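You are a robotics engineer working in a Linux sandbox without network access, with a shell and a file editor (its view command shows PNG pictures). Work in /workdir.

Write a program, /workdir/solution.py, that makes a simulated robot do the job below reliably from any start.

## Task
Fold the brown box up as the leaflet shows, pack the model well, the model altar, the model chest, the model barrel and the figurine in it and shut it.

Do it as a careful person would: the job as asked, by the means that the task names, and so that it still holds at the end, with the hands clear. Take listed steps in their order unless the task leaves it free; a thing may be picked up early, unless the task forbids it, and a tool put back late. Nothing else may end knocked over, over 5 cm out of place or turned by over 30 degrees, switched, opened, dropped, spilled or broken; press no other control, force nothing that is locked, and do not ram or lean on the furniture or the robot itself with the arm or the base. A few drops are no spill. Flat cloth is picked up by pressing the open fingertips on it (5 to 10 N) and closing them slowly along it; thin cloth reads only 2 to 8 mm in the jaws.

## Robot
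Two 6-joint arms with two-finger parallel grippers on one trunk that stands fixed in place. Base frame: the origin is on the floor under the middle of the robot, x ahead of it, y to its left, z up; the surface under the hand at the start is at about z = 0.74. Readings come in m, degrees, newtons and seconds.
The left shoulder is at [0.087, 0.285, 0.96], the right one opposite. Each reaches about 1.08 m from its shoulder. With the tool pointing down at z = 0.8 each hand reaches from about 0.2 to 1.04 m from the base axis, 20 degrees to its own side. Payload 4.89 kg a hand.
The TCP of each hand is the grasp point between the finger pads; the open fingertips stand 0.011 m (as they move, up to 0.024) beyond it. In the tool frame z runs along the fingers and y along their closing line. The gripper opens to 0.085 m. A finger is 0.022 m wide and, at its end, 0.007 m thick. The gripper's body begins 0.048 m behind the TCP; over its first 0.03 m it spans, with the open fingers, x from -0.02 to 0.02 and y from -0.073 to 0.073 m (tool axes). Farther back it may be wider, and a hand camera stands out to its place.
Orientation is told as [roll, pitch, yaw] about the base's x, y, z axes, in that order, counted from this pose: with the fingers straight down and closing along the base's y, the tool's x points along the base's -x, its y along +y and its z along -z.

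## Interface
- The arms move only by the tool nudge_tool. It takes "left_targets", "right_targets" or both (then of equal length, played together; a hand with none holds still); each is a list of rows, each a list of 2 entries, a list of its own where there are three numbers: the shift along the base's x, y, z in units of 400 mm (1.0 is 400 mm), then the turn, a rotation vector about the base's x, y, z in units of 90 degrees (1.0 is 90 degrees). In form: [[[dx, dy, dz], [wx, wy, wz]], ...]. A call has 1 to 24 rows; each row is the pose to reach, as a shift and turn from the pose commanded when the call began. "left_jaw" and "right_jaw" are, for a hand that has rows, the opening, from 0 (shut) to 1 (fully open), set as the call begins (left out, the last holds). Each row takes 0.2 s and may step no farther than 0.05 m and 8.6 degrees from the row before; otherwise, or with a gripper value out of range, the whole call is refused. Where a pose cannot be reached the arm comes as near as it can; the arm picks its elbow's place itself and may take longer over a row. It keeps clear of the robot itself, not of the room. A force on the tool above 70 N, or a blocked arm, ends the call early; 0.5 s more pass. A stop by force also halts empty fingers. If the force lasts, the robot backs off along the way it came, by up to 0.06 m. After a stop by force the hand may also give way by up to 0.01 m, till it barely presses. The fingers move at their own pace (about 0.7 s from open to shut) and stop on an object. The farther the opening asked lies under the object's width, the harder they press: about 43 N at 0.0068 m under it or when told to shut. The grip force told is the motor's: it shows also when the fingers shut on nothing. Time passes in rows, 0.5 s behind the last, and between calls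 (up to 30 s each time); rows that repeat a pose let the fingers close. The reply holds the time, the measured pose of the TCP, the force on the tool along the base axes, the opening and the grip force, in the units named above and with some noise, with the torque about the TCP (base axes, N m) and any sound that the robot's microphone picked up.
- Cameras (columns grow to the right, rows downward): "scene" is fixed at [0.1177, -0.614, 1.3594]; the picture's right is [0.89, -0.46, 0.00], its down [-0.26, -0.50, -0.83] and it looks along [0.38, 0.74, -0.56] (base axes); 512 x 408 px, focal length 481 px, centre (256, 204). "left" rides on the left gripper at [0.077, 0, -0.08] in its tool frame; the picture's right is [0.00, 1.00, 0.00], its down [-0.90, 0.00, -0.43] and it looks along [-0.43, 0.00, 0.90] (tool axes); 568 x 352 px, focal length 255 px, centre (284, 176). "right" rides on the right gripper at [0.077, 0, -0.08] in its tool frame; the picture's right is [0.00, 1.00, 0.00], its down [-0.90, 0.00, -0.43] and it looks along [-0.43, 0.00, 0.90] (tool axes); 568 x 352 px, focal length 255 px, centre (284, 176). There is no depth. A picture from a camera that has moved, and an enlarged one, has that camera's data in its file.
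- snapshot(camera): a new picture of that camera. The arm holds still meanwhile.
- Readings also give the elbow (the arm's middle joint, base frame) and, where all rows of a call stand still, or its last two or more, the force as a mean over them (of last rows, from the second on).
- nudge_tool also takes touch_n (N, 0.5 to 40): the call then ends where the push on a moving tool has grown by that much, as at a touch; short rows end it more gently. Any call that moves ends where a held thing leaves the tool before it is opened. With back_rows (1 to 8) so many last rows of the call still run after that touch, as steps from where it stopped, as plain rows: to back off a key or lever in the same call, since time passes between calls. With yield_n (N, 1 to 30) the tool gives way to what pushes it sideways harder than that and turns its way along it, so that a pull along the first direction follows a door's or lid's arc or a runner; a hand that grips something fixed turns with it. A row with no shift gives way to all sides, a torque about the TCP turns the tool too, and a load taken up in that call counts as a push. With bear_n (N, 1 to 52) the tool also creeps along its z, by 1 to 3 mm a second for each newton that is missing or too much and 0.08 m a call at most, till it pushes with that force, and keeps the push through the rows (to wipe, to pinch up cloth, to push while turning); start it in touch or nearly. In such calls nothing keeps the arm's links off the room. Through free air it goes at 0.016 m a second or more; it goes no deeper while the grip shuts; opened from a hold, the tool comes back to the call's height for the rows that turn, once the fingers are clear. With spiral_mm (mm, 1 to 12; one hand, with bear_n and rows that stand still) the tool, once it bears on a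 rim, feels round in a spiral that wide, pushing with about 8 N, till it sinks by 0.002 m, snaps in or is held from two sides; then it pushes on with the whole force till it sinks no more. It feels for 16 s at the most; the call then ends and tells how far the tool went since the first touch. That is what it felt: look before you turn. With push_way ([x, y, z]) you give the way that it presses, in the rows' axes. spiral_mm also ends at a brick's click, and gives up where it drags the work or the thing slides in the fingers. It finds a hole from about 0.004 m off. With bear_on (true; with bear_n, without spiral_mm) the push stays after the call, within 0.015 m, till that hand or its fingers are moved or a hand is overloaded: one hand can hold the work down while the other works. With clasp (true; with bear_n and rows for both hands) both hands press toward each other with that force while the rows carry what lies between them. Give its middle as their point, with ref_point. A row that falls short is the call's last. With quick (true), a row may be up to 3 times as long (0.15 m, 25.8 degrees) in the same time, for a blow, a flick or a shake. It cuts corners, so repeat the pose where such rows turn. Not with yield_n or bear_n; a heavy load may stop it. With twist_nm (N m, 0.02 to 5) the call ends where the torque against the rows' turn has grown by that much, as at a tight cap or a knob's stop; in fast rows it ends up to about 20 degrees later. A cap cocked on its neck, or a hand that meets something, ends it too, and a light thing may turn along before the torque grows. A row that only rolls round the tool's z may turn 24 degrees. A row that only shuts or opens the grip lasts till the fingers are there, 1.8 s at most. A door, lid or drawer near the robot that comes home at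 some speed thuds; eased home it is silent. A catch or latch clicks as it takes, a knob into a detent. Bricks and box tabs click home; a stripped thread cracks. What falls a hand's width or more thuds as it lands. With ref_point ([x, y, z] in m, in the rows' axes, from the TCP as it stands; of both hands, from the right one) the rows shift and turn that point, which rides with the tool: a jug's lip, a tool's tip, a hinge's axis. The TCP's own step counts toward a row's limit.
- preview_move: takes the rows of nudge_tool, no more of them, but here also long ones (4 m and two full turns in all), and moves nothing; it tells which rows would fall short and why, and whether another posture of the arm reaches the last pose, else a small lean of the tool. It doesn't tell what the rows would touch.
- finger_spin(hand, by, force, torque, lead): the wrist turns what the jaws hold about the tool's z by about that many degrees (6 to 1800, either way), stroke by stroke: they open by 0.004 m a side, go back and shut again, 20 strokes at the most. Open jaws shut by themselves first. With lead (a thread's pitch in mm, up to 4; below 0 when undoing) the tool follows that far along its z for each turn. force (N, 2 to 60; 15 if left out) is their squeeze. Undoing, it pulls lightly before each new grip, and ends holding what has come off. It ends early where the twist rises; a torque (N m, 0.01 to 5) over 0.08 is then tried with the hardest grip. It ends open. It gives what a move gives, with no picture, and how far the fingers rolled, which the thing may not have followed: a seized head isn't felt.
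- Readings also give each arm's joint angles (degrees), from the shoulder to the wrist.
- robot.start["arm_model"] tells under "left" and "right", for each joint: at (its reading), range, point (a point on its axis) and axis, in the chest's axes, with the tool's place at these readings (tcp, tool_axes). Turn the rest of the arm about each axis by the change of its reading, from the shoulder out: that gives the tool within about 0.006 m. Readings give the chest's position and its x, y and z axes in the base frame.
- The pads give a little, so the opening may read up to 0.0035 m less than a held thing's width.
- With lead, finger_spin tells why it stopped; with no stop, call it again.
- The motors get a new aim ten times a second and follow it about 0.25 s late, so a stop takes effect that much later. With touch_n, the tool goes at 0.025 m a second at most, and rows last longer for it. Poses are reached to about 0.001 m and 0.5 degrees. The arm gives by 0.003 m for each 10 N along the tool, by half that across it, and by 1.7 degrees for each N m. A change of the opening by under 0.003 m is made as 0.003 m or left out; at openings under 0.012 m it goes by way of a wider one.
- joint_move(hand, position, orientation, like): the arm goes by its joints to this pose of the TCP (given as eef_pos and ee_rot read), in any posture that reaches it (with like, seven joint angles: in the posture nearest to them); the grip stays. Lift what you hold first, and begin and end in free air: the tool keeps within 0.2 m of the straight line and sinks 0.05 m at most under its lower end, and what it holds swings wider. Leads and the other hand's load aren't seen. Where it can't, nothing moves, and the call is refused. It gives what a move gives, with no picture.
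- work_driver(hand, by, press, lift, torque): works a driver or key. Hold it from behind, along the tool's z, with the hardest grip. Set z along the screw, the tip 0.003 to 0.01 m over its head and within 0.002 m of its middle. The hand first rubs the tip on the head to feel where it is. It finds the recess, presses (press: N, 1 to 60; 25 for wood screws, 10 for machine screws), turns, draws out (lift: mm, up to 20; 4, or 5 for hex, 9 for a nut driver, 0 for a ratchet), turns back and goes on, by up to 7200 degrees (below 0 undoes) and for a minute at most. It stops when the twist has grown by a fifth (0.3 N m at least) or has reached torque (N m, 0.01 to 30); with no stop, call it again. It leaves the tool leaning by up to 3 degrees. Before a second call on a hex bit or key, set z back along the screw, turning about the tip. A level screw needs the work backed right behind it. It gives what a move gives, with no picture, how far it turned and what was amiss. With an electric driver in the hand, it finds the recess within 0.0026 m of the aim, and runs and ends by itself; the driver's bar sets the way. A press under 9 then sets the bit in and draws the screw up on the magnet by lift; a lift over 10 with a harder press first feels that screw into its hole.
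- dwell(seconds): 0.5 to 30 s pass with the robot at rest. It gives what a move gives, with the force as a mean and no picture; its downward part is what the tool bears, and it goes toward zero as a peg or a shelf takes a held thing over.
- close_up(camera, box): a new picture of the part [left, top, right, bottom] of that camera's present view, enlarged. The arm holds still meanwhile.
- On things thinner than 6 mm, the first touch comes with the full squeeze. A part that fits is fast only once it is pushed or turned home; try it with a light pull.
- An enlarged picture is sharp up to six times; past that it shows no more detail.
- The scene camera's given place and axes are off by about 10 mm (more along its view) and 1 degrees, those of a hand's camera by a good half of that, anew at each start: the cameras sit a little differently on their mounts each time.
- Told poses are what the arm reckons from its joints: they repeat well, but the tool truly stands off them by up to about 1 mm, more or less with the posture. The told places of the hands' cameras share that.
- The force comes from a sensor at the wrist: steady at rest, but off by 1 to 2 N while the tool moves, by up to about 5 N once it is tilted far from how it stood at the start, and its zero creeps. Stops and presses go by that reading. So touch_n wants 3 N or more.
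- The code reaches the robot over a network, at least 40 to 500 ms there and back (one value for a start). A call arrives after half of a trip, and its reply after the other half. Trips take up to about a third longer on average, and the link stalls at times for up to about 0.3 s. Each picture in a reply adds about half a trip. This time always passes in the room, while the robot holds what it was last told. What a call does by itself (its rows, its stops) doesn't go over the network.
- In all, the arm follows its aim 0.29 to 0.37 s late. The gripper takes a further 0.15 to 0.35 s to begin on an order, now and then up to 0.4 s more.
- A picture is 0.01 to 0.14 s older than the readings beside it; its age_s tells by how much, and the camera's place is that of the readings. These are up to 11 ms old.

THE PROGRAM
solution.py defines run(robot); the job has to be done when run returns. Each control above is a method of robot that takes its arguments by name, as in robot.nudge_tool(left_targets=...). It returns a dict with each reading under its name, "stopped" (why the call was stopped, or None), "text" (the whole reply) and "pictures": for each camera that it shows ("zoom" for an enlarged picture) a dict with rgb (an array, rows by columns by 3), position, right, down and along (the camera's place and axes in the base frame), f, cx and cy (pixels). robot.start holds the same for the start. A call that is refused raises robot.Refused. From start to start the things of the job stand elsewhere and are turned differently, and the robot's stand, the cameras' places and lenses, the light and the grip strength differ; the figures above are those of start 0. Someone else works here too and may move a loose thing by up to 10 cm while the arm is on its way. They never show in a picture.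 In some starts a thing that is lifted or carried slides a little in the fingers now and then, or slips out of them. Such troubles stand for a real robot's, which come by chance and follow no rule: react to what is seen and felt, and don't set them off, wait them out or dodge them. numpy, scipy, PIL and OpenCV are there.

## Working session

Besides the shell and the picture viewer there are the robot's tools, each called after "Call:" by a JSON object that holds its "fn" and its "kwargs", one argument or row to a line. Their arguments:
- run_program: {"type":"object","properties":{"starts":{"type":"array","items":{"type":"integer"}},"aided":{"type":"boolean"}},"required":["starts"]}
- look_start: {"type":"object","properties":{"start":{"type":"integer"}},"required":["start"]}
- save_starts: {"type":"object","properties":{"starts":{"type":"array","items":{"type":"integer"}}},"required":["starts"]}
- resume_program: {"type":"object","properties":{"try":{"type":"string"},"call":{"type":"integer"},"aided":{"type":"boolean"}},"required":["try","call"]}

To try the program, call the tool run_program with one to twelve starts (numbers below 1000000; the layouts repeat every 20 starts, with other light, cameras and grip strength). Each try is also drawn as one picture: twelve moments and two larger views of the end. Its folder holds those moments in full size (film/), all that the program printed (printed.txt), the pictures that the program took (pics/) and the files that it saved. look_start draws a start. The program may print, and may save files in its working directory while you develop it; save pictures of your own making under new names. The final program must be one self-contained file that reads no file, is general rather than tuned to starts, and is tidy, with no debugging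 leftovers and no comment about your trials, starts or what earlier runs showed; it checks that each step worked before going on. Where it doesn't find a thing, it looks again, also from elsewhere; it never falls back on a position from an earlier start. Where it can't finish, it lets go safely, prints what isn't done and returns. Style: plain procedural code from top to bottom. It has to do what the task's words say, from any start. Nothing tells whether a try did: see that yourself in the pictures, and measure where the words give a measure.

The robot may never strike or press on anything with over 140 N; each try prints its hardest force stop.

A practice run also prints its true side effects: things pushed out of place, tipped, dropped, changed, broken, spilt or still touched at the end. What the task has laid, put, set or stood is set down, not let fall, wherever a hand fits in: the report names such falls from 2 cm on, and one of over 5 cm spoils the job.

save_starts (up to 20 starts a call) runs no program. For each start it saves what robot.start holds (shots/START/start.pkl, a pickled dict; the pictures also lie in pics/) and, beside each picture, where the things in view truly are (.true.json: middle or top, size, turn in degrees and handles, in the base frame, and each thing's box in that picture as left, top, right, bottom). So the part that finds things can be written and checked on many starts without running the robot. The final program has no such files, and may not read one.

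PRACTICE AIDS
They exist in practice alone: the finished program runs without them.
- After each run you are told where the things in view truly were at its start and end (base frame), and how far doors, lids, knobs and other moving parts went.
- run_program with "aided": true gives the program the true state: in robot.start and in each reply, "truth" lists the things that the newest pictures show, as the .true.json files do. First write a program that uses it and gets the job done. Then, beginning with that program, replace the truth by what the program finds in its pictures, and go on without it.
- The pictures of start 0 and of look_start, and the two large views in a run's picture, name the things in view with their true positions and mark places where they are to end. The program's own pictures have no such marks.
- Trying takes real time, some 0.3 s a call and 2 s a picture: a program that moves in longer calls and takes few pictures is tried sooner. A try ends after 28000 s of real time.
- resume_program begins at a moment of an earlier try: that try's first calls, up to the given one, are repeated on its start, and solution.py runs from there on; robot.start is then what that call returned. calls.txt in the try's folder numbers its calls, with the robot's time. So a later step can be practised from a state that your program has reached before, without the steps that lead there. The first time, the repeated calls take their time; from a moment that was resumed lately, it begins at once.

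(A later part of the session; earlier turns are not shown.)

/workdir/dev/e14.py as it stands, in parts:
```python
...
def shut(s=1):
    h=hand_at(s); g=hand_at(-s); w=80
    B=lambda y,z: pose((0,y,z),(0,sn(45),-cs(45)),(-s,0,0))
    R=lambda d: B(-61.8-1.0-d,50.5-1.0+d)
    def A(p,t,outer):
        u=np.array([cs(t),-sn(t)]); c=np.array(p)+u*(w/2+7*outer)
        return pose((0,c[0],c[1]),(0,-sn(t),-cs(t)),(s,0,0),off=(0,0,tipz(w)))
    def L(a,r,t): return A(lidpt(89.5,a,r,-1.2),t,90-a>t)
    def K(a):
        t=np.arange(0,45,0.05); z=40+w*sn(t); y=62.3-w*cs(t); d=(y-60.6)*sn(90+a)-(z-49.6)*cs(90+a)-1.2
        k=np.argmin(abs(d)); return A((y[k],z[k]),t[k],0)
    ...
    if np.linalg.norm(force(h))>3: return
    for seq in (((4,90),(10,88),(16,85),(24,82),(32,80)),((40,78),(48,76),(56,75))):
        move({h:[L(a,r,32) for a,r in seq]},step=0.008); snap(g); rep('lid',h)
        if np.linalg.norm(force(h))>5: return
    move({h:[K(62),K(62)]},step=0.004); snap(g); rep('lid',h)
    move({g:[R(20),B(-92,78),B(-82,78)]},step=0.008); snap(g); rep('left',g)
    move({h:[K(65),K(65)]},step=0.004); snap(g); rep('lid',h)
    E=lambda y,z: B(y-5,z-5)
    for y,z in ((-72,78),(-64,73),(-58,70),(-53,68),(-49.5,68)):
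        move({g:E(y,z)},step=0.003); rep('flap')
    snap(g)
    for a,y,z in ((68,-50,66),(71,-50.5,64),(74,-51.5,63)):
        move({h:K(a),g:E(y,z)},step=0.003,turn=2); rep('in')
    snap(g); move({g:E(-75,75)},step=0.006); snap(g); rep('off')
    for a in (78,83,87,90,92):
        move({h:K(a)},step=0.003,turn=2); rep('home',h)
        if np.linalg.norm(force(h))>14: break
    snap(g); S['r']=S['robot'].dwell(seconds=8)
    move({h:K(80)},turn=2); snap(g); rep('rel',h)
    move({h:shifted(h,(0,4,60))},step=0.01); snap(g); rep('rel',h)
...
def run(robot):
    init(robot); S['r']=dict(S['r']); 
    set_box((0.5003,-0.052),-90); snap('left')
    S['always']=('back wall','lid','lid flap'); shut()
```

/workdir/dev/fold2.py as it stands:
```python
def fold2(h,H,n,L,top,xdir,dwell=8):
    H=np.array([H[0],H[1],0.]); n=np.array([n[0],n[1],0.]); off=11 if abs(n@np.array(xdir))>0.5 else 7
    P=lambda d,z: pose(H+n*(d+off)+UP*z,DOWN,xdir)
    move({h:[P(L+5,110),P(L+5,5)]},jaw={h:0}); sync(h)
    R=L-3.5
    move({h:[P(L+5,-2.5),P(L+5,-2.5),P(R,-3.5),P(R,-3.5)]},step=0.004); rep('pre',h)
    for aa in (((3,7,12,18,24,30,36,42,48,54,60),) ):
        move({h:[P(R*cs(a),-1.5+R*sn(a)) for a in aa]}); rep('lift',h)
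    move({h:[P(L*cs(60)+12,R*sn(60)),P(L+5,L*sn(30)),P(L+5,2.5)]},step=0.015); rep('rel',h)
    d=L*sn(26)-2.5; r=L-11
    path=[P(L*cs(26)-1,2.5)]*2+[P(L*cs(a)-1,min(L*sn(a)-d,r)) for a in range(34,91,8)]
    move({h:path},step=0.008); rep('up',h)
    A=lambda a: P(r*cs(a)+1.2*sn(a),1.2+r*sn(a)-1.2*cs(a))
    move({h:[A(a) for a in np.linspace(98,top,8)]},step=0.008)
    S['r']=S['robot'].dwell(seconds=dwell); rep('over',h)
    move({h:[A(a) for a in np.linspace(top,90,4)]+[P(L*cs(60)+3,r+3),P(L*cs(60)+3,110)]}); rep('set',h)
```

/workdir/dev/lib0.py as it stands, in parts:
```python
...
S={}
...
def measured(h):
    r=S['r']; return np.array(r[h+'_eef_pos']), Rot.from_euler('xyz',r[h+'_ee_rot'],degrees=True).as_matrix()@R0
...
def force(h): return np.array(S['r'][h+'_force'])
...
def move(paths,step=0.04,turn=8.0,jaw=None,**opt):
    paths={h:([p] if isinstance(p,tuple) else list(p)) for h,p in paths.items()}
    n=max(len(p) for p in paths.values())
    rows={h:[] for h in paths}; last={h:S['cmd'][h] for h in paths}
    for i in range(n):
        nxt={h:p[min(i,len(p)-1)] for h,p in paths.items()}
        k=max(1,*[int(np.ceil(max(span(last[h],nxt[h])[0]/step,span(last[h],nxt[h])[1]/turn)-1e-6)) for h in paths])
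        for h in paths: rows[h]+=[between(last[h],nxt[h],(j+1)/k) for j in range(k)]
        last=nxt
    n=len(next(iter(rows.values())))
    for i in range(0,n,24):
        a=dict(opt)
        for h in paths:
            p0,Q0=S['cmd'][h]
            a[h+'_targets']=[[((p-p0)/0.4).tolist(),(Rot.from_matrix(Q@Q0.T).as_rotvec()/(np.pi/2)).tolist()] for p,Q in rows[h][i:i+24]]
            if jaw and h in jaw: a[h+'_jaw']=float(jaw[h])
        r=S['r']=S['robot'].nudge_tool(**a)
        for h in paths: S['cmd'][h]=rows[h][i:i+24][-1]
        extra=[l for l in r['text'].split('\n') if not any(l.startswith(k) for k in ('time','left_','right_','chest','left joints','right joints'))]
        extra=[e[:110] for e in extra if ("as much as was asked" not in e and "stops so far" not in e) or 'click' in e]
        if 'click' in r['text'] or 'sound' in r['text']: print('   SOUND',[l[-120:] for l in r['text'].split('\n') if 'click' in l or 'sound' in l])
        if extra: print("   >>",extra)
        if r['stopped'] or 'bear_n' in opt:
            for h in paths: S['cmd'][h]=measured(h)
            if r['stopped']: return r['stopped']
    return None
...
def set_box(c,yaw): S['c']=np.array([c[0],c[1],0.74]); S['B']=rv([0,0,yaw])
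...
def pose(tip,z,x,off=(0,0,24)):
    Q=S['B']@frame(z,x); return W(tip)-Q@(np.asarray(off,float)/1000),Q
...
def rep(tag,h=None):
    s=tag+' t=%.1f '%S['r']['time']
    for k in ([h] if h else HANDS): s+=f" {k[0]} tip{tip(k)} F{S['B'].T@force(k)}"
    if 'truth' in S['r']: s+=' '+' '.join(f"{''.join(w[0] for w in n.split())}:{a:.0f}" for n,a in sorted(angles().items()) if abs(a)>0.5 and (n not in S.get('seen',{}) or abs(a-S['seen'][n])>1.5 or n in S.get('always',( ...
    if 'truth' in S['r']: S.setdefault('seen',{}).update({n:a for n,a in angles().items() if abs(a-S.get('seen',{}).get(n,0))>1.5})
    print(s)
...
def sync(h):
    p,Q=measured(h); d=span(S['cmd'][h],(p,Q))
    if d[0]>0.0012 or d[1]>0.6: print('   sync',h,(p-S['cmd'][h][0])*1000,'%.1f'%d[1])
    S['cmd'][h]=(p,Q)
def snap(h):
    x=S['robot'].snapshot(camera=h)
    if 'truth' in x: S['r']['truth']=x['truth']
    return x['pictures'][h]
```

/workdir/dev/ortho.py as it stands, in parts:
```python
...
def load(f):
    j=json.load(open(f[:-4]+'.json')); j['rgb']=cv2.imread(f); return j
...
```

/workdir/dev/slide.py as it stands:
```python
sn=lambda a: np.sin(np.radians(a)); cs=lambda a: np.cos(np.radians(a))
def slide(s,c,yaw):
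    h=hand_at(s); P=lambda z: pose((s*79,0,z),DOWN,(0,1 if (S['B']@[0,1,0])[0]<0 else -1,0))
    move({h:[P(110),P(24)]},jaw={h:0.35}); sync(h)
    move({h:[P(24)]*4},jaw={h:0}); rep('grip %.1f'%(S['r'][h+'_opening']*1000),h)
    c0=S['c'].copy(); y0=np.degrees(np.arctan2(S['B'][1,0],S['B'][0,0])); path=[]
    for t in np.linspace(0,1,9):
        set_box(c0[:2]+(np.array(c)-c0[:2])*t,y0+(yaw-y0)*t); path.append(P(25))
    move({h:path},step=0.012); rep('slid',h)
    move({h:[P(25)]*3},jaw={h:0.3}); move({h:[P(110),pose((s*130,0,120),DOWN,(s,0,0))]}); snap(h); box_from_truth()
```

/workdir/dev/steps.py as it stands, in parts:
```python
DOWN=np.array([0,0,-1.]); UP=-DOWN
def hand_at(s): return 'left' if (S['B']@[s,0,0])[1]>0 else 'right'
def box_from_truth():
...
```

```bash
cd /workdir; grep -l heard runs/*/printed.txt; grep -h heard runs/*/printed.txt; python3 -c "
import pickle,numpy as np
s=pickle.load(open('shots/4/start.pkl','rb'))
print(s.keys())
for h in ('right',):
    m=s['arm_model'][h]
    print(m if not isinstance(m,dict) else '\n'.join(f'{k}: {v}' for k,v in m.items()))
print(s['text'])
for i in range(20):
    s=pickle.load(open(f'shots/{i}/start.pkl','rb')); print(i,s['chest position'],s['chest axes'][0],s['left_eef_pos'],s['right_eef_pos'],s['left_ee_rot'],s['right_ee_rot'])
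"; sed -n 160,164p runs/031_start4/calls.txt; head -3 runs/031_start4/calls.txt
```

```text
runs/031_start4/printed.txt
   >> ['heard: thud']
dict_keys(['stopped', 'text', 'time', 'left_eef_pos', 'left_ee_rot', 'left_force', 'left_moment', 'left_opening', 'left_gripper_force', 'left_joint angles', 'left_elbow', 'right_eef_pos', 'right_ee_rot', 'right_force', 'right_moment', 'right_opening', 'right_gripper_force', 'right_joint angles', 'right_elbow', 'chest position', 'chest axes', 'pictures', 'arm_model'])
at: [3.25, 5.35, 0.0, 97.02, 102.38, 89.97, 3.32]
range: [[-170.0, 170.0], [-95.0, 112.0], [0.0, 0.0], [2.0, 164.0], [-66.0, 273.0], [-170.0, 170.0], [-175.0, 175.0]]
point: [[0.06, -0.42, 0.0], [0.0522, -0.2822, 0.0], [0.0522, -0.2822, 0.0], [0.0992, -0.4108, 0.4231], [0.4815, -0.3891, 0.3391], [0.4743, -0.2623, 0.3391], [0.5741, -0.2565, 0.2391]]
axis: [[0.0, 0.0, 1.0], [-0.0567, 0.9984, 0.0], [0.0, 0.0, 0.0], [-0.0567, 0.9984, 0.0], [0.0567, -0.9984, 0.0], [-0.9984, -0.0567, 0.0], [0.0, 0.0005, -1.0]]
slides: [False, False, False, False, False, False, False]
tcp: [0.5741, -0.2565, 0.0971]
tool_axes: [[-1.0, 0.0013, 0.0], [0.0013, 1.0, 0.0005], [0.0, 0.0005, -1.0]]
time: 0.0
left_eef_pos: [0.5894, 0.226, 0.9766]
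left_ee_rot: [0.0, -0.1, 0.0]
left_force: [0.0, 0.0, 0.0]
left_moment: [0.0, 0.0, 0.0]
left_opening: 0.0852
left_gripper_force: 0.0
left_joint angles: [6.4, 12.0, 0.0, 101.7, 113.7, 90.0, 6.4]
left_elbow: [0.147, 0.4029, 1.376]
right_eef_pos: [0.5742, -0.2565, 1.0574]
right_ee_rot: [0.0, 0.0, -0.1]
right_force: [0.0, 0.0, 0.0]
right_moment: [0.0, 0.0, 0.0]
right_opening: 0.0852
right_gripper_force: 0.0
right_joint angles: [3.3, 5.4, 0.0, 97.0, 102.4, 90.0, 3.3]
right_elbow: [0.0988, -0.4109, 1.3832]
chest position: [-0.0001, 0.0001, 0.9599]
chest axes: [[1.0, 0.0, 0.0], [0.0, 1.0, 0.0], [0.0, 0.0, 1.0]]
0 [-0.0, -0.0001, 0.9601] [1.0, 0.0, 0.0] [0.5245, 0.3765, 1.0691] [0.5973, -0.1125, 1.0322] [0.1, 0.0, 0.0] [0.0, 0.0, 0.0]
1 [-0.0001, -0.0001, 0.9599] [1.0, 0.0, 0.0] [0.6271, 0.3774, 0.9892] [0.544, -0.1338, 0.9798] [0.0, 0.0, 0.0] [0.0, 0.0, 0.0]
2 [-0.0001, -0.0001, 0.9601] [1.0, 0.0, 0.0] [0.5904, 0.3265, 1.0051] [0.5846, -0.2501, 0.9739] [0.0, 0.0, 0.0] [0.0, 0.0, 0.0]
3 [-0.0001, -0.0001, 0.96] [1.0, 0.0004, 0.0] [0.5769, 0.1801, 0.9758] [0.6208, -0.3425, 1.0482] [0.0, 0.0, 0.0] [0.0, 0.0, 0.0]
4 [-0.0001, 0.0001, 0.9599] [1.0, 0.0, 0.0] [0.5894, 0.226, 0.9766] [0.5742, -0.2565, 1.0574] [0.0, -0.1, 0.0] [0.0, 0.0, -0.1]
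5 [-0.0, 0.0001, 0.96] [1.0, 0.0004, 0.0] [0.5992, 0.1825, 1.0192] [0.6147, -0.3317, 1.0597] [0.0, 0.1, 0.0] [0.0, -0.1, 0.0]
6 [0.0, -0.0, 0.9602] [1.0, 0.0, 0.0] [0.6645, 0.1725, 1.0026] [0.5931, -0.2809, 1.0089] [0.0, 0.1, 0.1] [0.0, 0.0, 0.0]
7 [-0.0001, -0.0, 0.9599] [1.0, 0.0004, 0.0] [0.4812, 0.3577, 1.0629] [0.6203, -0.1722, 1.0029] [0.0, 0.0, 0.0] [0.0, -0.1, 0.0]
8 [0.0, 0.0, 0.9599] [1.0, 0.0004, 0.0] [0.5559, 0.0726, 1.0304] [0.5697, -0.3365, 1.0408] [-0.1, 0.0, 0.0] [0.0, -0.1, 0.1]
9 [-0.0001, 0.0001, 0.96] [1.0, 0.0, 0.0] [0.5689, 0.181, 1.0321] [0.6611, -0.4202, 1.0389] [0.0, 0.0, 0.0] [0.0, 0.0, 0.0]
10 [-0.0002, 0.0001, 0.96] [1.0, 0.0, 0.0] [0.5521, 0.0957, 1.0763] [0.6438, -0.3939, 1.0314] [0.0, 0.0, 0.0] [0.0, 0.0, -0.1]
11 [0.0001, -0.0001, 0.9599] [1.0, 0.0, 0.0] [0.5677, 0.2812, 1.0012] [0.5472, -0.1197, 1.0505] [-0.1, 0.1, 0.0] [-0.2, 0.0, 0.1]
12 [-0.0001, -0.0, 0.9601] [1.0, 0.0, 0.0] [0.5449, 0.2413, 1.0381] [0.5267, -0.1918, 1.0708] [0.0, 0.0, 0.0] [0.2, 0.3, 0.0]
13 [0.0001, -0.0, 0.9598] [1.0, 0.0, 0.0] [0.5586, 0.5094, 0.9787] [0.5598, -0.0237, 0.9914] [0.0, 0.0, 0.0] [0.0, 0.0, 0.0]
14 [0.0002, 0.0001, 0.96] [1.0, 0.0, 0.0] [0.6239, 0.3114, 1.0751] [0.6199, -0.1875, 1.0205] [0.0, 0.0, 0.0] [0.0, 0.0, 0.0]
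15 [0.0001, -0.0, 0.9601] [1.0, 0.0, 0.0] [0.7008, 0.2911, 0.981] [0.5809, -0.2702, 1.0382] [0.0, 0.0, 0.0] [0.0, 0.0, -0.1]
16 [0.0001, -0.0001, 0.9599] [1.0, 0.0, 0.0] [0.5668, 0.2316, 1.0509] [0.6361, -0.4002, 0.9828] [-0.1, -0.1, 0.1] [0.0, 0.0, -0.1]
17 [0.0, -0.0, 0.9599] [1.0, 0.0, 0.0] [0.5006, 0.3764, 1.0646] [0.5273, -0.1889, 1.0645] [0.0, 0.0, -0.1] [0.2, 0.1, 0.0]
18 [-0.0001, -0.0001, 0.96] [1.0, 0.0, 0.0] [0.5405, 0.3122, 1.041] [0.5412, -0.1458, 1.0789] [0.0, 0.0, 0.0] [0.0, 0.0, 0.0]
19 [0.0001, 0.0001, 0.96] [1.0, 0.0004, 0.0] [0.5434, 0.1381, 1.01] [0.6312, -0.287, 1.0778] [0.0, 0.0, 0.1] [0.0, 0.0, 0.1]
160 403.9 s nudge_tool
161 407.0 s nudge_tool
162 409.4 s nudge_tool
163 418.2 s dwell
164 420.4 s nudge_tool
1 3.4 s nudge_tool
2 3.6 s snapshot
3 6.2 s nudge_tool
```

```bash
cd /workdir
cat dev/lay.py; python3 dev/lay.py; ls /tmp/*.png
```

```text
import json,glob,numpy as np,cv2,pickle
half=[(0,-163.3),(60,-163.3),(70.5,-161),(73,-114.8),(77,-109.5),(77.5,-116.4),(113.5,-116.4),(123.5,-96),(125,-57.8),(125,57.8),(123.5,91),(113.5,111),(77.5,111),(72.2,112),(98,135),(108,165),(108,195),(100,218),(72.2,221.6),(60,261),(0,261)]
O=np.array(half+[(-x,y) for x,y in half[::-1]])/1000
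def things(s):
    T=[]
    for f in glob.glob(f'shots/{s}/pics/*.true.json'):
        j=json.load(open(f))
        for t in (j if isinstance(j,list) else j.get('things',j)):
            if not any(u['name']==t['name'] and u.get('centre')==t.get('centre') for u in T): T.append(t)
    return T
if __name__=='__main__':
  res=0.0025; tiles=[]
  for s in range(20):
    st=pickle.load(open(f'shots/{s}/start.pkl','rb'))
    X,Y=np.meshgrid(np.arange(1.0,0.22,-res),np.arange(0.45,-0.5,-res),indexing='ij')
    out=np.zeros(X.shape+(3,),'u1')
    for c in ('scene','left','right'):
        p=st['pictures'][c]; P=np.stack([X,Y,0*X+0.74],-1)-p['position']; d=P@np.array(p['along'])
        u=p['f']*(P@np.array(p['right']))/d+p['cx']-.5; v=p['f']*(P@np.array(p['down']))/d+p['cy']-.5
        im=p['rgb'][...,::-1].copy(); o=cv2.remap(im,u.astype('f4'),v.astype('f4'),cv2.INTER_LINEAR)
        m=(d>0)&(u>0)&(v>0)&(u<im.shape[1]-1)&(v<im.shape[0]-1)
        if c!='scene': m&=(o.max(-1)>55)&(v<270)|(out.sum(-1)==0)
        out[m]=o[m]
    px=lambda P: np.round(np.stack([(0.45-P[...,1])/res,(1.0-P[...,0])/res],-1)).astype('i4')
    info=''
    T=things(s); b=[t for t in T if t['name']=='brown box']
    if b:
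        b=b[0]; a=np.radians(b['yaw']); R=np.array([[np.cos(a),-np.sin(a)],[np.sin(a),np.cos(a)]]); Q=O@R.T+b['centre'][:2]
        cv2.polylines(out,[px(Q)],True,(0,255,255),1)
        for t in T:
            if t['name'].startswith('brown') or 'size' not in t: continue
            a=np.radians(t['yaw']); Rr=np.array([[np.cos(a),-np.sin(a)],[np.sin(a),np.cos(a)]])
            q=(np.array([[1,1],[1,-1],[-1,-1],[-1,1]])*np.array(t['size'][:2])/2)@Rr.T+t['centre'][:2]
            job=t['name'] in ('model well','model altar','model chest','model barrel','figurine')
            cv2.polylines(out,[px(q)],True,(255,0,255) if job else (0,0,255),1)
            d=min(-cv2.pointPolygonTest((Q*1000).astype('f4'),tuple(map(float,p*1000)),True) for p in q)
            if d<70: info+=' %s:%.0f@%s'%(t['name'].split()[-1],d,np.round((R.T@(np.array(t['centre'][:2])-b['centre'][:2]))*1000).astype(int).tolist())
        print(s,b['centre'][:2],b['yaw'],'x %.2f..%.2f'%(Q[:,0].min(),Q[:,0].max()),info)
    cv2.putText(out,str(s),(3,15),0,0.5,(255,255,255),1); tiles.append(out)
  cv2.imwrite('/tmp/m.png',np.vstack([np.hstack(tiles[i:i+5]) for i in range(0,20,5)]))
0 [0.516, 0.054] 79.0 x 0.25..0.69  well:29@[-176, -35] altar:34@[180, -25] barrel:38@[157, 151] figurine:45@[178, -121]
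1 [0.594, 0.084] 63.0 x 0.33..0.77  altar:38@[184, 30] chest:46@[-182, 24] barrel:20@[160, 96] figurine:69@[208, -45]
2 [0.547, 0.012] 67.0 x 0.28..0.72  altar:24@[156, 124] chest:36@[-180, 29] figurine:44@[180, -103]
3 [0.647, -0.097] 105.0 x 0.38..0.82  well:48@[-196, 96] altar:42@[185, -101] chest:24@[-139, 237] barrel:32@[172, -15]
4 [0.536, -0.048] -96.0 x 0.37..0.80  well:33@[178, -52] altar:52@[-176, 148] chest:57@[184, 182] barrel:61@[-181, 206]
5 [0.578, -0.104] -69.0 x 0.40..0.84  well:60@[201, -109] altar:40@[-170, 174] chest:60@[203, 8] barrel:21@[-160, 65]
6 [0.501, -0.07] -58.0 x 0.33..0.75  altar:45@[-185, 114] barrel:67@[-209, 45] figurine:37@[-115, 264]
7 [0.477, 0.096] -102.0 x 0.30..0.74  altar:68@[-180, 252] chest:34@[173, 42] barrel:22@[-164, 35] figurine:16@[-156, -92]
8 [0.621, -0.19] -34.0 x 0.46..0.83  well:-1@[-110, -139] altar:39@[-44, 318] chest:31@[-43, -214] tile:45@[91, -234] tile:59@[161, -187]
9 [0.446, -0.066] -112.0 x 0.27..0.71  well:58@[184, 180] altar:31@[-177, 25] barrel:39@[-128, -165] figurine:28@[-166, 101]
10 [0.48, -0.096] -115.0 x 0.30..0.74  well:31@[177, 107] chest:41@[156, 234] barrel:40@[-178, -83] figurine:45@[-164, -147]
11 [0.559, -0.001] -115.0 x 0.38..0.82  well:32@[176, -103] altar:63@[-188, -158] chest:31@[170, 46]
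12 [0.568, -0.011] 86.0 x 0.30..0.74  well:60@[-204, 60] altar:58@[195, 46]
13 [0.511, 0.152] -71.0 x 0.34..0.78  well:47@[122, -211] barrel:28@[-169, -29] figurine:15@[-129, -139]
14 [0.456, 0.006] -96.0 x 0.29..0.72  well:55@[198, 85] altar:40@[-184, 31] chest:70@[214, -19] figurine:35@[-172, -84]
15 [0.607, -0.003] -113.0 x 0.43..0.87  altar:45@[-190, 94] barrel:34@[-173, -48] figurine:62@[-201, 9]
16 [0.508, -0.077] -102.0 x 0.34..0.78  well:29@[169, -95] altar:28@[-171, -25] chest:29@[174, -23] barrel:19@[-158, -103] figurine:45@[-137, -172]
17 [0.527, 0.038] -101.0 x 0.36..0.79  well:30@[169, 120] chest:59@[202, -12]
18 [0.594, 0.046] -82.0 x 0.42..0.86  well:4@[99, -146] altar:46@[-193, 2] chest:59@[203, -12] figurine:29@[-169, 86]
19 [0.473, -0.027] -64.0 x 0.30..0.73  altar:33@[-169, 114] barrel:26@[29, 303] figurine:27@[-61, 304]
/tmp/a.png
/tmp/b.png
/tmp/m.png
/tmp/m0.png
/tmp/m1.png
/tmp/ortho.png
```

View /tmp/m.png

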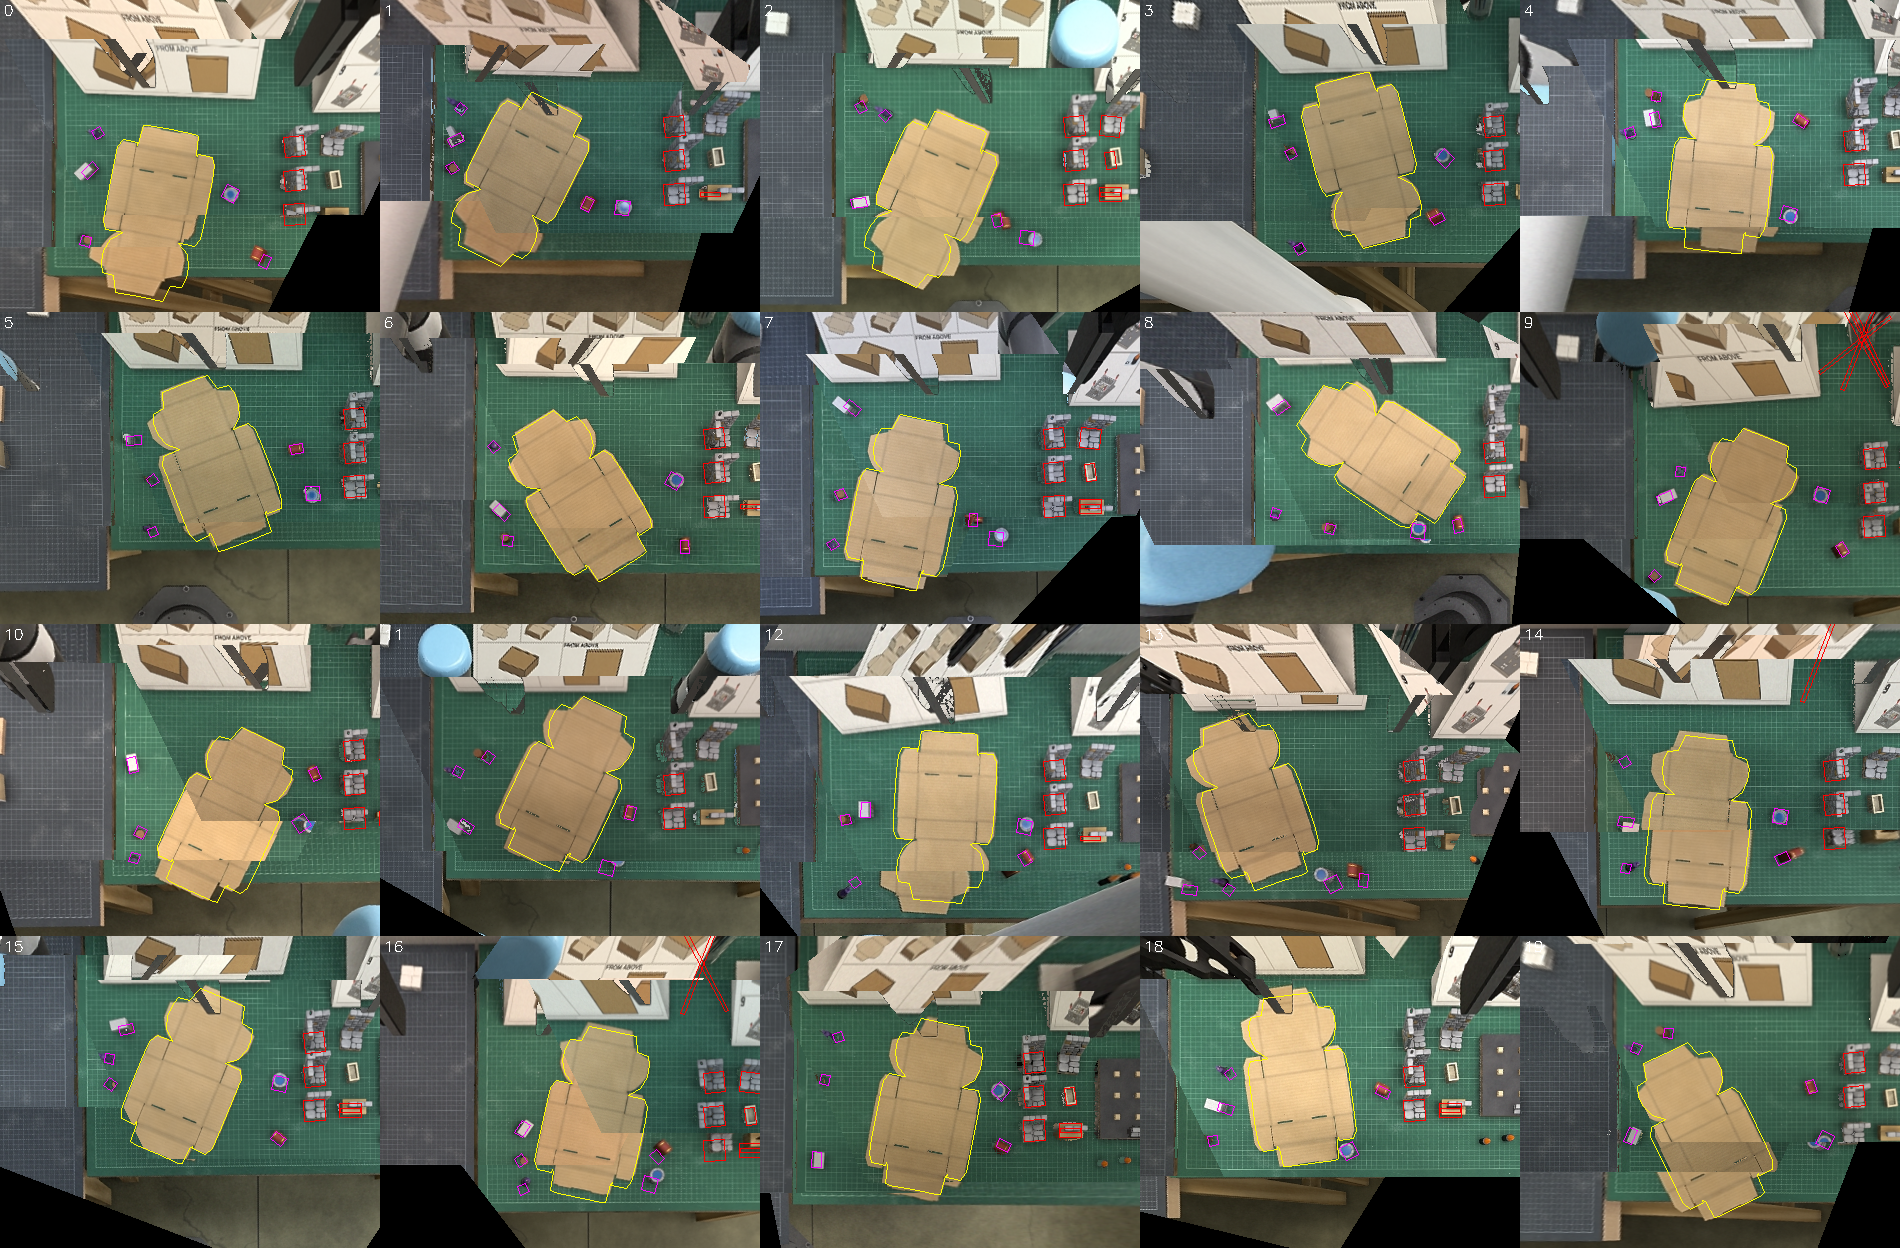

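```bash
cd /workdir; cat > dev/ik.py <<'EOF'
import numpy as np,pickle
from scipy.spatial.transform import Rotation as Rot
_M=pickle.load(open('/workdir/shots/4/start.pkl','rb'))['arm_model']
IDX=[0,1,3,4,5,6]
def _rot(a,t):
    K=np.array([[0,-a[2],a[1]],[a[2],0,-a[0]],[-a[1],a[0],0]]); return np.eye(3)+np.sin(t)*K+(1-np.cos(t))*K@K
def fk(h,q):
    m=_M[h]; R=np.eye(3); t=np.zeros(3); ax=[];pt=[]
    for k,i in enumerate(IDX):
        a=np.array(m['axis'][i]);a/=np.linalg.norm(a); p=np.array(m['point'][i])
        ax.append(R@a); pt.append(R@p+t)
        r=_rot(a,np.radians(q[k]-m['at'][i])); t=R@(p-r@p)+t; R=R@r
    o=np.array([0,0,0.96])
    return R@m['tcp']+t+o,R@np.array(m['tool_axes']).T,np.array(ax),np.array(pt)+o
def home(h): return np.array(_M[h]['at'])[IDX]
def lims(h): return np.array(_M[h]['range'])[IDX]
def ik(h,p,Q,q):
    q=np.array(q,float); L=lims(h)
    for it in range(60):
        P,R,ax,pt=fk(h,q); e=np.r_[p-P,0.3*Rot.from_matrix(Q@R.T).as_rotvec()]
        if np.linalg.norm(e)<1e-4: return q,True
        J=np.vstack([np.cross(ax,P-pt).T,0.3*ax.T]); d=J.T@np.linalg.solve(J@J.T+1e-5*np.eye(6),e)
        d*=min(1,0.25/abs(d).max()); q=np.clip(q+np.degrees(d),L[:,0],L[:,1])
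    return q,False
if __name__=='__main__':
    np.set_printoptions(precision=3,suppress=True)
    for h in ('left','right'):
        print(h,_M[h]); print(fk(h,home(h))[:2])
EOF
python3 dev/ik.py; python3 - <<'EOF'
import sys; sys.path.insert(0,'/workdir/dev')
from ik import *
np.set_printoptions(precision=0,suppress=True,linewidth=200)
R0=np.diag([-1.,1,-1])
for name,rv_ in (('down',(0,0,0)),('toward robot 35',(0,35,0)),('away 35',(0,-35,0)),('tip to +y 35',(35,0,0)),('tip to -y 35',(-35,0,0)),('tip to +y 60',(60,0,0))):
  for h in ('right','left'):
    Q=Rot.from_rotvec(np.radians(rv_)).as_matrix()@R0
    out=[]
    for y in (-0.3,-0.15,0,0.15,0.3):
        ok=[x for x in np.arange(0.25,1.0,0.025) if ik(h,np.array([x,y,0.87]),Q,home(h))[1]]
        out.append('y%.2f: %.2f-%.2f'%(y,min(ok),max(ok)) if ok else 'none')
    print(name,Q[:,2].round(2).tolist(),h,out)
EOF
```

```text
left {'at': [6.36, 11.98, 0.0, 101.66, 113.71, 89.99, 6.37], 'range': [[-170.0, 170.0], [-95.0, 112.0], [0.0, 0.0], [2.0, 164.0], [-66.0, 273.0], [-170.0, 170.0], [-175.0, 175.0]], 'point': [[0.06, 0.42, 0.0], [0.0447, 0.2828, 0.0], [0.0447, 0.2828, 0.0], [0.1469, 0.4033, 0.4157], [0.5038, 0.3635, 0.2585], [0.4897, 0.2373, 0.2585], [0.5892, 0.2261, 0.1586]], 'axis': [[0.0, 0.0, -1.0], [0.1108, 0.9938, 0.0], [0.0, 0.0, 0.0], [0.1108, 0.9938, 0.0], [-0.1108, -0.9938, 0.0], [0.9938, -0.1108, 0.0011], [-0.001, 0.0004, 1.0]], 'slides': [False, False, False, False, False, False, False], 'tcp': [0.5894, 0.2261, 0.0166], 'tool_axes': [[-1.0, -0.0001, -0.001], [-0.0001, 1.0, -0.0004], [0.001, -0.0004, -1.0]]}
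(array([0.589, 0.226, 0.977]), array([[-1.   , -0.   ,  0.001],
       [-0.   ,  1.   , -0.   ],
       [-0.001, -0.   , -1.   ]]))
right {'at': [3.25, 5.35, 0.0, 97.02, 102.38, 89.97, 3.32], 'range': [[-170.0, 170.0], [-95.0, 112.0], [0.0, 0.0], [2.0, 164.0], [-66.0, 273.0], [-170.0, 170.0], [-175.0, 175.0]], 'point': [[0.06, -0.42, 0.0], [0.0522, -0.2822, 0.0], [0.0522, -0.2822, 0.0], [0.0992, -0.4108, 0.4231], [0.4815, -0.3891, 0.3391], [0.4743, -0.2623, 0.3391], [0.5741, -0.2565, 0.2391]], 'axis': [[0.0, 0.0, 1.0], [-0.0567, 0.9984, 0.0], [0.0, 0.0, 0.0], [-0.0567, 0.9984, 0.0], [0.0567, -0.9984, 0.0], [-0.9984, -0.0567, 0.0], [0.0, 0.0005, -1.0]], 'slides': [False, False, False, False, False, False, False], 'tcp': [0.5741, -0.2565, 0.0971], 'tool_axes': [[-1.0, 0.0013, 0.0], [0.0013, 1.0, 0.0005], [0.0, 0.0005, -1.0]]}
(array([ 0.574, -0.257,  1.057]), array([[-1.   ,  0.001,  0.   ],
       [ 0.001,  1.   ,  0.001],
       [ 0.   ,  0.001, -1.   ]]))
down [0.0, 0.0, -1.0] right ['y-0.30: 0.25-0.95', 'y-0.15: 0.25-0.93', 'y0.00: 0.25-0.85', 'y0.15: 0.25-0.75', 'y0.30: 0.25-0.60']
down [0.0, 0.0, -1.0] left ['y-0.30: 0.25-0.60', 'y-0.15: 0.25-0.75', 'y0.00: 0.25-0.85', 'y0.15: 0.25-0.93', 'y0.30: 0.25-0.95']
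toward robot 35 [-0.57, 0.0, -0.82] right ['y-0.30: 0.25-0.80', 'y-0.15: 0.25-0.75', 'y0.00: 0.25-0.70', 'y0.15: 0.25-0.60', 'y0.30: 0.25-0.45']
toward robot 35 [-0.57, 0.0, -0.82] left ['y-0.30: 0.25-0.45', 'y-0.15: 0.25-0.60', 'y0.00: 0.25-0.70', 'y0.15: 0.25-0.75', 'y0.30: 0.25-0.80']
away 35 [0.57, 0.0, -0.82] right ['y-0.30: 0.40-0.98', 'y-0.15: 0.25-0.98', 'y0.00: 0.25-0.98', 'y0.15: 0.25-0.90', 'y0.30: 0.25-0.75']
away 35 [0.57, 0.0, -0.82] left ['y-0.30: 0.25-0.75', 'y-0.15: 0.25-0.90', 'y0.00: 0.25-0.98', 'y0.15: 0.25-0.98', 'y0.30: 0.40-0.98']
tip to +y 35 [0.0, 0.57, -0.82] right ['y-0.30: 0.25-0.98', 'y-0.15: 0.25-0.95', 'y0.00: 0.25-0.93', 'y0.15: 0.25-0.85', 'y0.30: 0.25-0.75']
tip to +y 35 [0.0, 0.57, -0.82] left ['y-0.30: 0.25-0.30', 'y-0.15: 0.25-0.60', 'y0.00: 0.25-0.78', 'y0.15: 0.25-0.88', 'y0.30: 0.25-0.93']
tip to -y 35 [0.0, -0.57, -0.82] right ['y-0.30: 0.25-0.93', 'y-0.15: 0.25-0.88', 'y0.00: 0.25-0.78', 'y0.15: 0.25-0.60', 'y0.30: 0.25-0.30']
tip to -y 35 [0.0, -0.57, -0.82] left ['y-0.30: 0.25-0.75', 'y-0.15: 0.25-0.85', 'y0.00: 0.25-0.93', 'y0.15: 0.25-0.95', 'y0.30: 0.25-0.98']
tip to +y 60 [0.0, 0.87, -0.5] right ['y-0.30: 0.25-0.95', 'y-0.15: 0.28-0.98', 'y0.00: 0.25-0.95', 'y0.15: 0.25-0.90', 'y0.30: 0.25-0.80']
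tip to +y 60 [0.0, 0.87, -0.5] left ['none', 'y-0.15: 0.25-0.45', 'y0.00: 0.25-0.68', 'y0.15: 0.25-0.83', 'y0.30: 0.25-0.90']
```

```bash
cd /workdir; python3 - <<'EOF'
s=open('dev/lib0.py').read()
s=s.replace("        if extra: print(\"   >>\",extra)\n","        if extra: print(\"   >>\",extra)\n        if 'out of reach' in r['text'] or 'passed its limit' in r['text']: raise SystemError(r['text'][-400:])\n")
open('dev/lib0.py','w').write(s)
s=open('dev/e14.py').read()
s=s.replace("    h=hand_at(s); g=hand_at(-s); w=80\n","    h='left'; g='right'; w=80\n")
s=s.replace("(0,sn(45),-cs(45)),(-s,0,0))","(0,sn(45),-cs(45)),(-1,0,0))").replace("(0,-sn(t),-cs(t)),(s,0,0),off","(0,-sn(t),-cs(t)),(-1,0,0),off")
s=s.replace("    S['always']=('back wall','lid','lid flap'); shut()","""    move({'right':pose((130,0,200),DOWN,(0,-1,0))})
    move({'left':pose((-330,0,200),DOWN,(0,-1,0))})
    slide(1,(0.53,-0.052),0)
    move({'right':pose((0,-150,150),DOWN,(-1,0,0)),'left':pose((0,300,220),DOWN,(-1,0,0))}); snap('right'); box_from_truth()
    S['always']=('back wall','lid','lid flap'); shut()""")
open('dev/e14.py','w').write(s)
s=open('dev/slide.py').read()
s=s.replace("    h=hand_at(s); P=lambda z: pose((s*79,0,z),DOWN,(0,1 if (S['B']@[0,1,0])[0]<0 else -1,0))","    h=hand_at(s); xd=(0,1 if (S['B']@[0,1,0])[0]<0 else -1,0); P=lambda z: pose((s*77,0,z),DOWN,xd)")
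s=s.replace("move({h:[P(110),pose((s*130,0,120),DOWN,(s,0,0))]}); snap(h); box_from_truth()","move({h:[P(150)]}); snap(h); box_from_truth()")
open('dev/slide.py','w').write(s)
EOF
cat dev/lib0.py dev/steps.py dev/slide.py dev/fold2.py dev/e14.py > solution.py
```

```text
(no output)
```

Call:
{"fn": "resume_program", "kwargs": {
  "try": "030_start4",
  "call": 182,
  "aided": true
}}

```text
start 4: the program ran to its end; ended at 567 s after 49 calls; force stops 0; side effects: post box lid is still touched; picture: runs/032_start4/film.png
truly, at the start (base frame, m): brown box middle [0.536, -0.048, 0.741], turned -96.0 degrees; model well middle [0.466, -0.22, 0.749], turned 74.0 degrees; brown box inside top [0.538, -0.048, 0.742], turned -96.0 degrees; model altar middle [0.702, 0.112, 0.75], turned -170.0 degrees; model chest middle [0.698, -0.25, 0.751], turned -126.0 degrees; model barrel middle [0.76, 0.11, 0.752], turned 173.0 degrees; figurine middle [0.67, 0.176, 0.753], turned -166.0 degrees; brown box left side middle [0.547, 0.052, 0.741], turned to -0.0 degrees (shut 90.0, open 0.0); brown box left back ear middle [0.631, 0.043, 0.741], turned to 0.0 degrees (shut 90.0, open 0.0); brown box left front ear middle [0.46, 0.061, 0.741], turned to -0.0 degrees (shut 90.0, open 0.0); crypt wall tile middle [0.565, -0.385, 0.771], turned -87.0 degrees; crypt corner tile middle [0.65, -0.385, 0.777], turned -86.0 degrees; brown box right back ear middle [0.61, -0.157, 0.741], turned to 0.0 degrees (shut 90.0, open 0.0); brown box left lid wing middle [0.713, 0.024, 0.741], turned to 0.0 degrees (shut 90.0, open 0.0); brown box right side middle [0.526, -0.148, 0.741], turned to -0.0 degrees (shut 90.0, open 0.0); brown box right lid wing middle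 [0.695, -0.155, 0.741], turned to 0.0 degrees (shut 90.0, open 0.0)
truly, at the end (base frame, m): brown box middle [0.529, -0.055, 0.741], turned 0.0 degrees; model well middle [0.466, -0.22, 0.749], turned 74.0 degrees; brown box inside top [0.529, -0.054, 0.742], turned 0.0 degrees; model altar middle [0.702, 0.112, 0.75], turned -170.0 degrees; model chest middle [0.698, -0.25, 0.751], turned -126.0 degrees; model barrel middle [0.76, 0.11, 0.752], turned 173.0 degrees; figurine middle [0.67, 0.176, 0.753], turned -166.0 degrees; brown box lid middle [0.529, -0.04, 0.817], turned to 65.6 degrees (shut 90.0, open 0.0); brown box back wall middle [0.529, 0.007, 0.766], turned to 85.1 degrees (shut 90.0, open 0.0); brown box left lid wing middle [0.456, -0.051, 0.803], turned to 87.1 degrees (shut 90.0, open 0.0); brown box left back ear middle [0.479, 0.003, 0.766], turned to 89.2 degrees (shut 90.0, open 0.0); brown box lid flap middle [0.529, -0.106, 0.834], turned to 61.9 degrees (shut 90.0, open 0.0); brown box wall top middle [0.529, -0.113, 0.79], turned to 84.4 degrees (shut 90.0, open 0.0); brown box left side middle [0.452, -0.055, 0.766], turned to 88.9 degrees (shut 90.0, open 0.0); brown box right side middle [0.606, -0.055, 0.766], turned to 88.9 degrees (shut 90.0, open 0.0); brown box front wall middle [0.529, -0.116, 0.766], turned to 89.4 degrees (shut 90.0, open 0.0)
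truly, parts that move: brown box left side turns from 90 (shut) to 0 (open) degrees: -0 at the start, -0 to 88.9 on the way, 88.9 at the end; brown box left back ear turns from 90 (shut) to 0 (open) degrees: 0 at the start, 0 to 90.1 on the way, 89.2 at the end; brown box left front ear turns from 90 (shut) to 0 (open) degrees: -0 at the start, -0 to 89.6 on the way, 89.6 at the end; brown box right back ear turns from 90 (shut) to 0 (open) degrees: 0 at the start, 0 to 90.1 on the way, 89.2 at the end; brown box left lid wing turns from 90 (shut) to 0 (open) degrees: 0 at the start, 0 to 87.1 on the way, 87.1 at the end; brown box right side turns from 90 (shut) to 0 (open) degrees: -0 at the start, -0 to 89.9 on the way, 88.9 at the end; brown box right lid wing turns from 90 (shut) to 0 (open) degrees: 0 at the start, 0 to 89.3 on the way, 89.1 at the end; brown box lid flap turns from 90 (shut) to 0 (open) degrees: 61.4 at the start, 59.5 to 96.1 on the way, 61.9 at the end
grip 2.3 t=474.7  r tip[77.3 -0.7 23.5] F[-0.1  0.4 -0.1] bw:42 fw:90 iw:100 lbe:88 rbe:88 rfe:90 rlw:89 rs:90 wt:79
slid t=478.9  r tip[76.4  0.  24.8] F[ 0.1  0.1 -1. ] 
box [529.  -48.3 740. ] 0.04674047752779495
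box [529.  -48.4 740. ] 0.15223112425156746
ridge t=488.9  r tip[ -1.2 -62.9  49.6] F[ 0.1  0.4 -0.2] bw:42 ls:89 lf:61
up 80.0 t=491.3  l tip[ -0.4 142.7  98. ] F[-0.4  0.9  0.9] llw:86 l:3 lf:61
up 80.0 t=492.9  l tip[  0.2 104.9 106.1] F[0.  1.3 1. ] bw:82 l:5 lf:61
lid t=496.3  l tip[-0.3 53.8 83.4] F[-0.6  1.6  2. ] bw:90 lbe:90 l:30 rbe:90
lid t=498.7  l tip[-0.3 33.9 58.1] F[-0.2  1.3  2.3] bw:90 l:55 lf:61
lid t=500.8  l tip[ 0.2 22.9 52.9] F[-0.2  2.4  2. ] bw:90 l:62 lf:61
left t=503.6  r tip[ -0.5 -81.8  77.8] F[-0.1  0.4 -0.4] bw:90 l:62 lf:60
lid t=506.1  l tip[-0.3 21.7 49.9] F[0.1 1.1 1.7] bw:90 l:65 lf:60
flap t=507.9  l tip[-0.3 21.8 49.7] F[0.1 1.2 1.5] r tip[ -0.6 -77.4  73.3] F[-0.4  0.  -0.1] bw:90 l:65 lf:63
flap t=509.6  l tip[-0.3 21.9 49.7] F[0.  1.3 1.1] r tip[ -0.8 -69.3  68.4] F[0.  0.  0.1] bw:90 l:65 lf:76
flap t=511.1  l tip[-0.2 21.9 49.7] F[-0.3  1.6  1.2] r tip[ -0.9 -63.3  64.8] F[-0.4  0.1 -0.1] bw:90 l:67 lf:85
flap t=512.4  l tip[-0.3 22.  49.7] F[0.2 2.  1.3] r tip[ -0.6 -58.7  63.1] F[-0.5 -0.9  0.3] bw:89 l:68 lf:90
flap t=513.6  l tip[-0.3 22.2 49.9] F[0.2 2.7 2.2] r tip[ -1.2 -55.   63.3] F[ 0.2 -1.3 -0.9] bw:89 l:67 lf:96
in t=515.3  l tip[-0.7 21.3 49. ] F[0.2 2.7 3.3] r tip[ -1.1 -55.5  61.6] F[-0.3 -0.2  0.4] bw:90 lfe:90 l:69 lf:96
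   SOUND ['heard: click, click']
   >> ['heard: click, click']
in t=516.5  l tip[-0.1 20.9 49. ] F[-0.9  3.9  8.5] r tip[ -1.1 -56.   59.6] F[ 0.1 -0.1  0.6] bw:88 iw:95 l:71 lf:94 wt:84
in t=517.8  l tip[-0.1 20.9 48.6] F[-2.3  4.7 11.7] r tip[ -0.8 -57.5  58.2] F[-0.5  0.5 -0.1] bw:86 l:72 lf:92
off t=520.0  l tip[-0.  20.9 48.7] F[-1.8  4.8 11.8] r tip[ -1.4 -80.4  70.5] F[-0.3  1.  -0.1] bw:86 l:73 lf:91
home t=521.6  l tip[ 0.1 21.  49.2] F[-3.4  6.7 18.6] bw:86 l:74 lf:90
rel t=531.8  l tip[ 0.7 20.6 49.9] F[-2.5  6.7 23.3] bw:86 l:74 lf:89
   >> ['stopped in row 4 (left hand): the held thing left the tool; the commanded pose is now the measured one']
rel t=533.5  l tip[ 0.  22.1 69. ] F[ 0.   0.8 -0.1] bw:87 l:68 lf:64
end t=565.8  l tip[ 0.1 22.3 69.1] F[-0.3  0.9  0.5] bw:85 l:66 lf:62
```

```bash
cd /workdir
grep -n "" runs/032_start4/calls.txt | sed -n 183,200p
python3 - <<'EOF'
s=open('dev/lib0.py').read()
s=s.replace("""        if r['stopped'] or 'bear_n' in opt:
""","""        if r['stopped'] and 'left the tool' in r['stopped']:
            print('   (left the tool)')
            for h in paths: S['cmd'][h]=measured(h)
            k=int(r['text'].split('stopped in row ')[1].split()[0])
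            return move({h:rows[h][i+k-1:] for h in paths},step,turn,jaw,**opt)
        if r['stopped'] or 'bear_n' in opt:
""")
open('dev/lib0.py','w').write(s)
s=open('dev/e14.py').read()
s=s.replace("(-53,68),(-49.5,68))","(-53,68),(-48,68),(-44,68))").replace("((68,-50,66),(71,-50.5,64),(74,-51.5,63))","((68,-45,66),(71,-46.5,64),(74,-48,63))")
a=s.index("    move({'right':pose((130,0,200)")
s=s[:a]+'''    set_box((0.529,-0.0484),0)
    P=lambda z: pose((0,-52,z),DOWN,(-1,0,0))
    move({'right':[P(100),P(56)]},jaw={'right':0}); sync('right')
    for z in (52,50,48,46,44):
        move({'right':[P(z)]*2},step=0.002); rep('seat','right')
        if force('right')[2]>18: break
    move({'right':[P(110),pose((0,-150,150),DOWN,(-1,0,0))]}); snap('right'); rep('seated','right'); box_from_truth()
    S['always']=('back wall','lid','lid flap'); shut()
'''
s=s.replace("set_box((0.5003,-0.052),-90); snap('left')","snap('right')")
open('dev/e14.py','w').write(s)
EOF
cat dev/lib0.py dev/steps.py dev/slide.py dev/fold2.py dev/e14.py > solution.py
```

```text
183:183 463.3 s snapshot
184:184 466.7 s nudge_tool
185:185 470.0 s nudge_tool
186:186 472.2 s nudge_tool
187:187 474.7 s nudge_tool
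188:188 478.9 s nudge_tool
189:189 480.8 s nudge_tool
190:190 482.4 s nudge_tool
191:191 482.7 s snapshot
192:192 486.1 s nudge_tool
193:193 486.3 s snapshot
194:194 488.9 s nudge_tool
195:195 491.3 s nudge_tool
196:196 491.6 s snapshot
197:197 492.9 s nudge_tool
198:198 493.2 s snapshot
199:199 496.3 s nudge_tool
200:200 496.6 s snapshot
```

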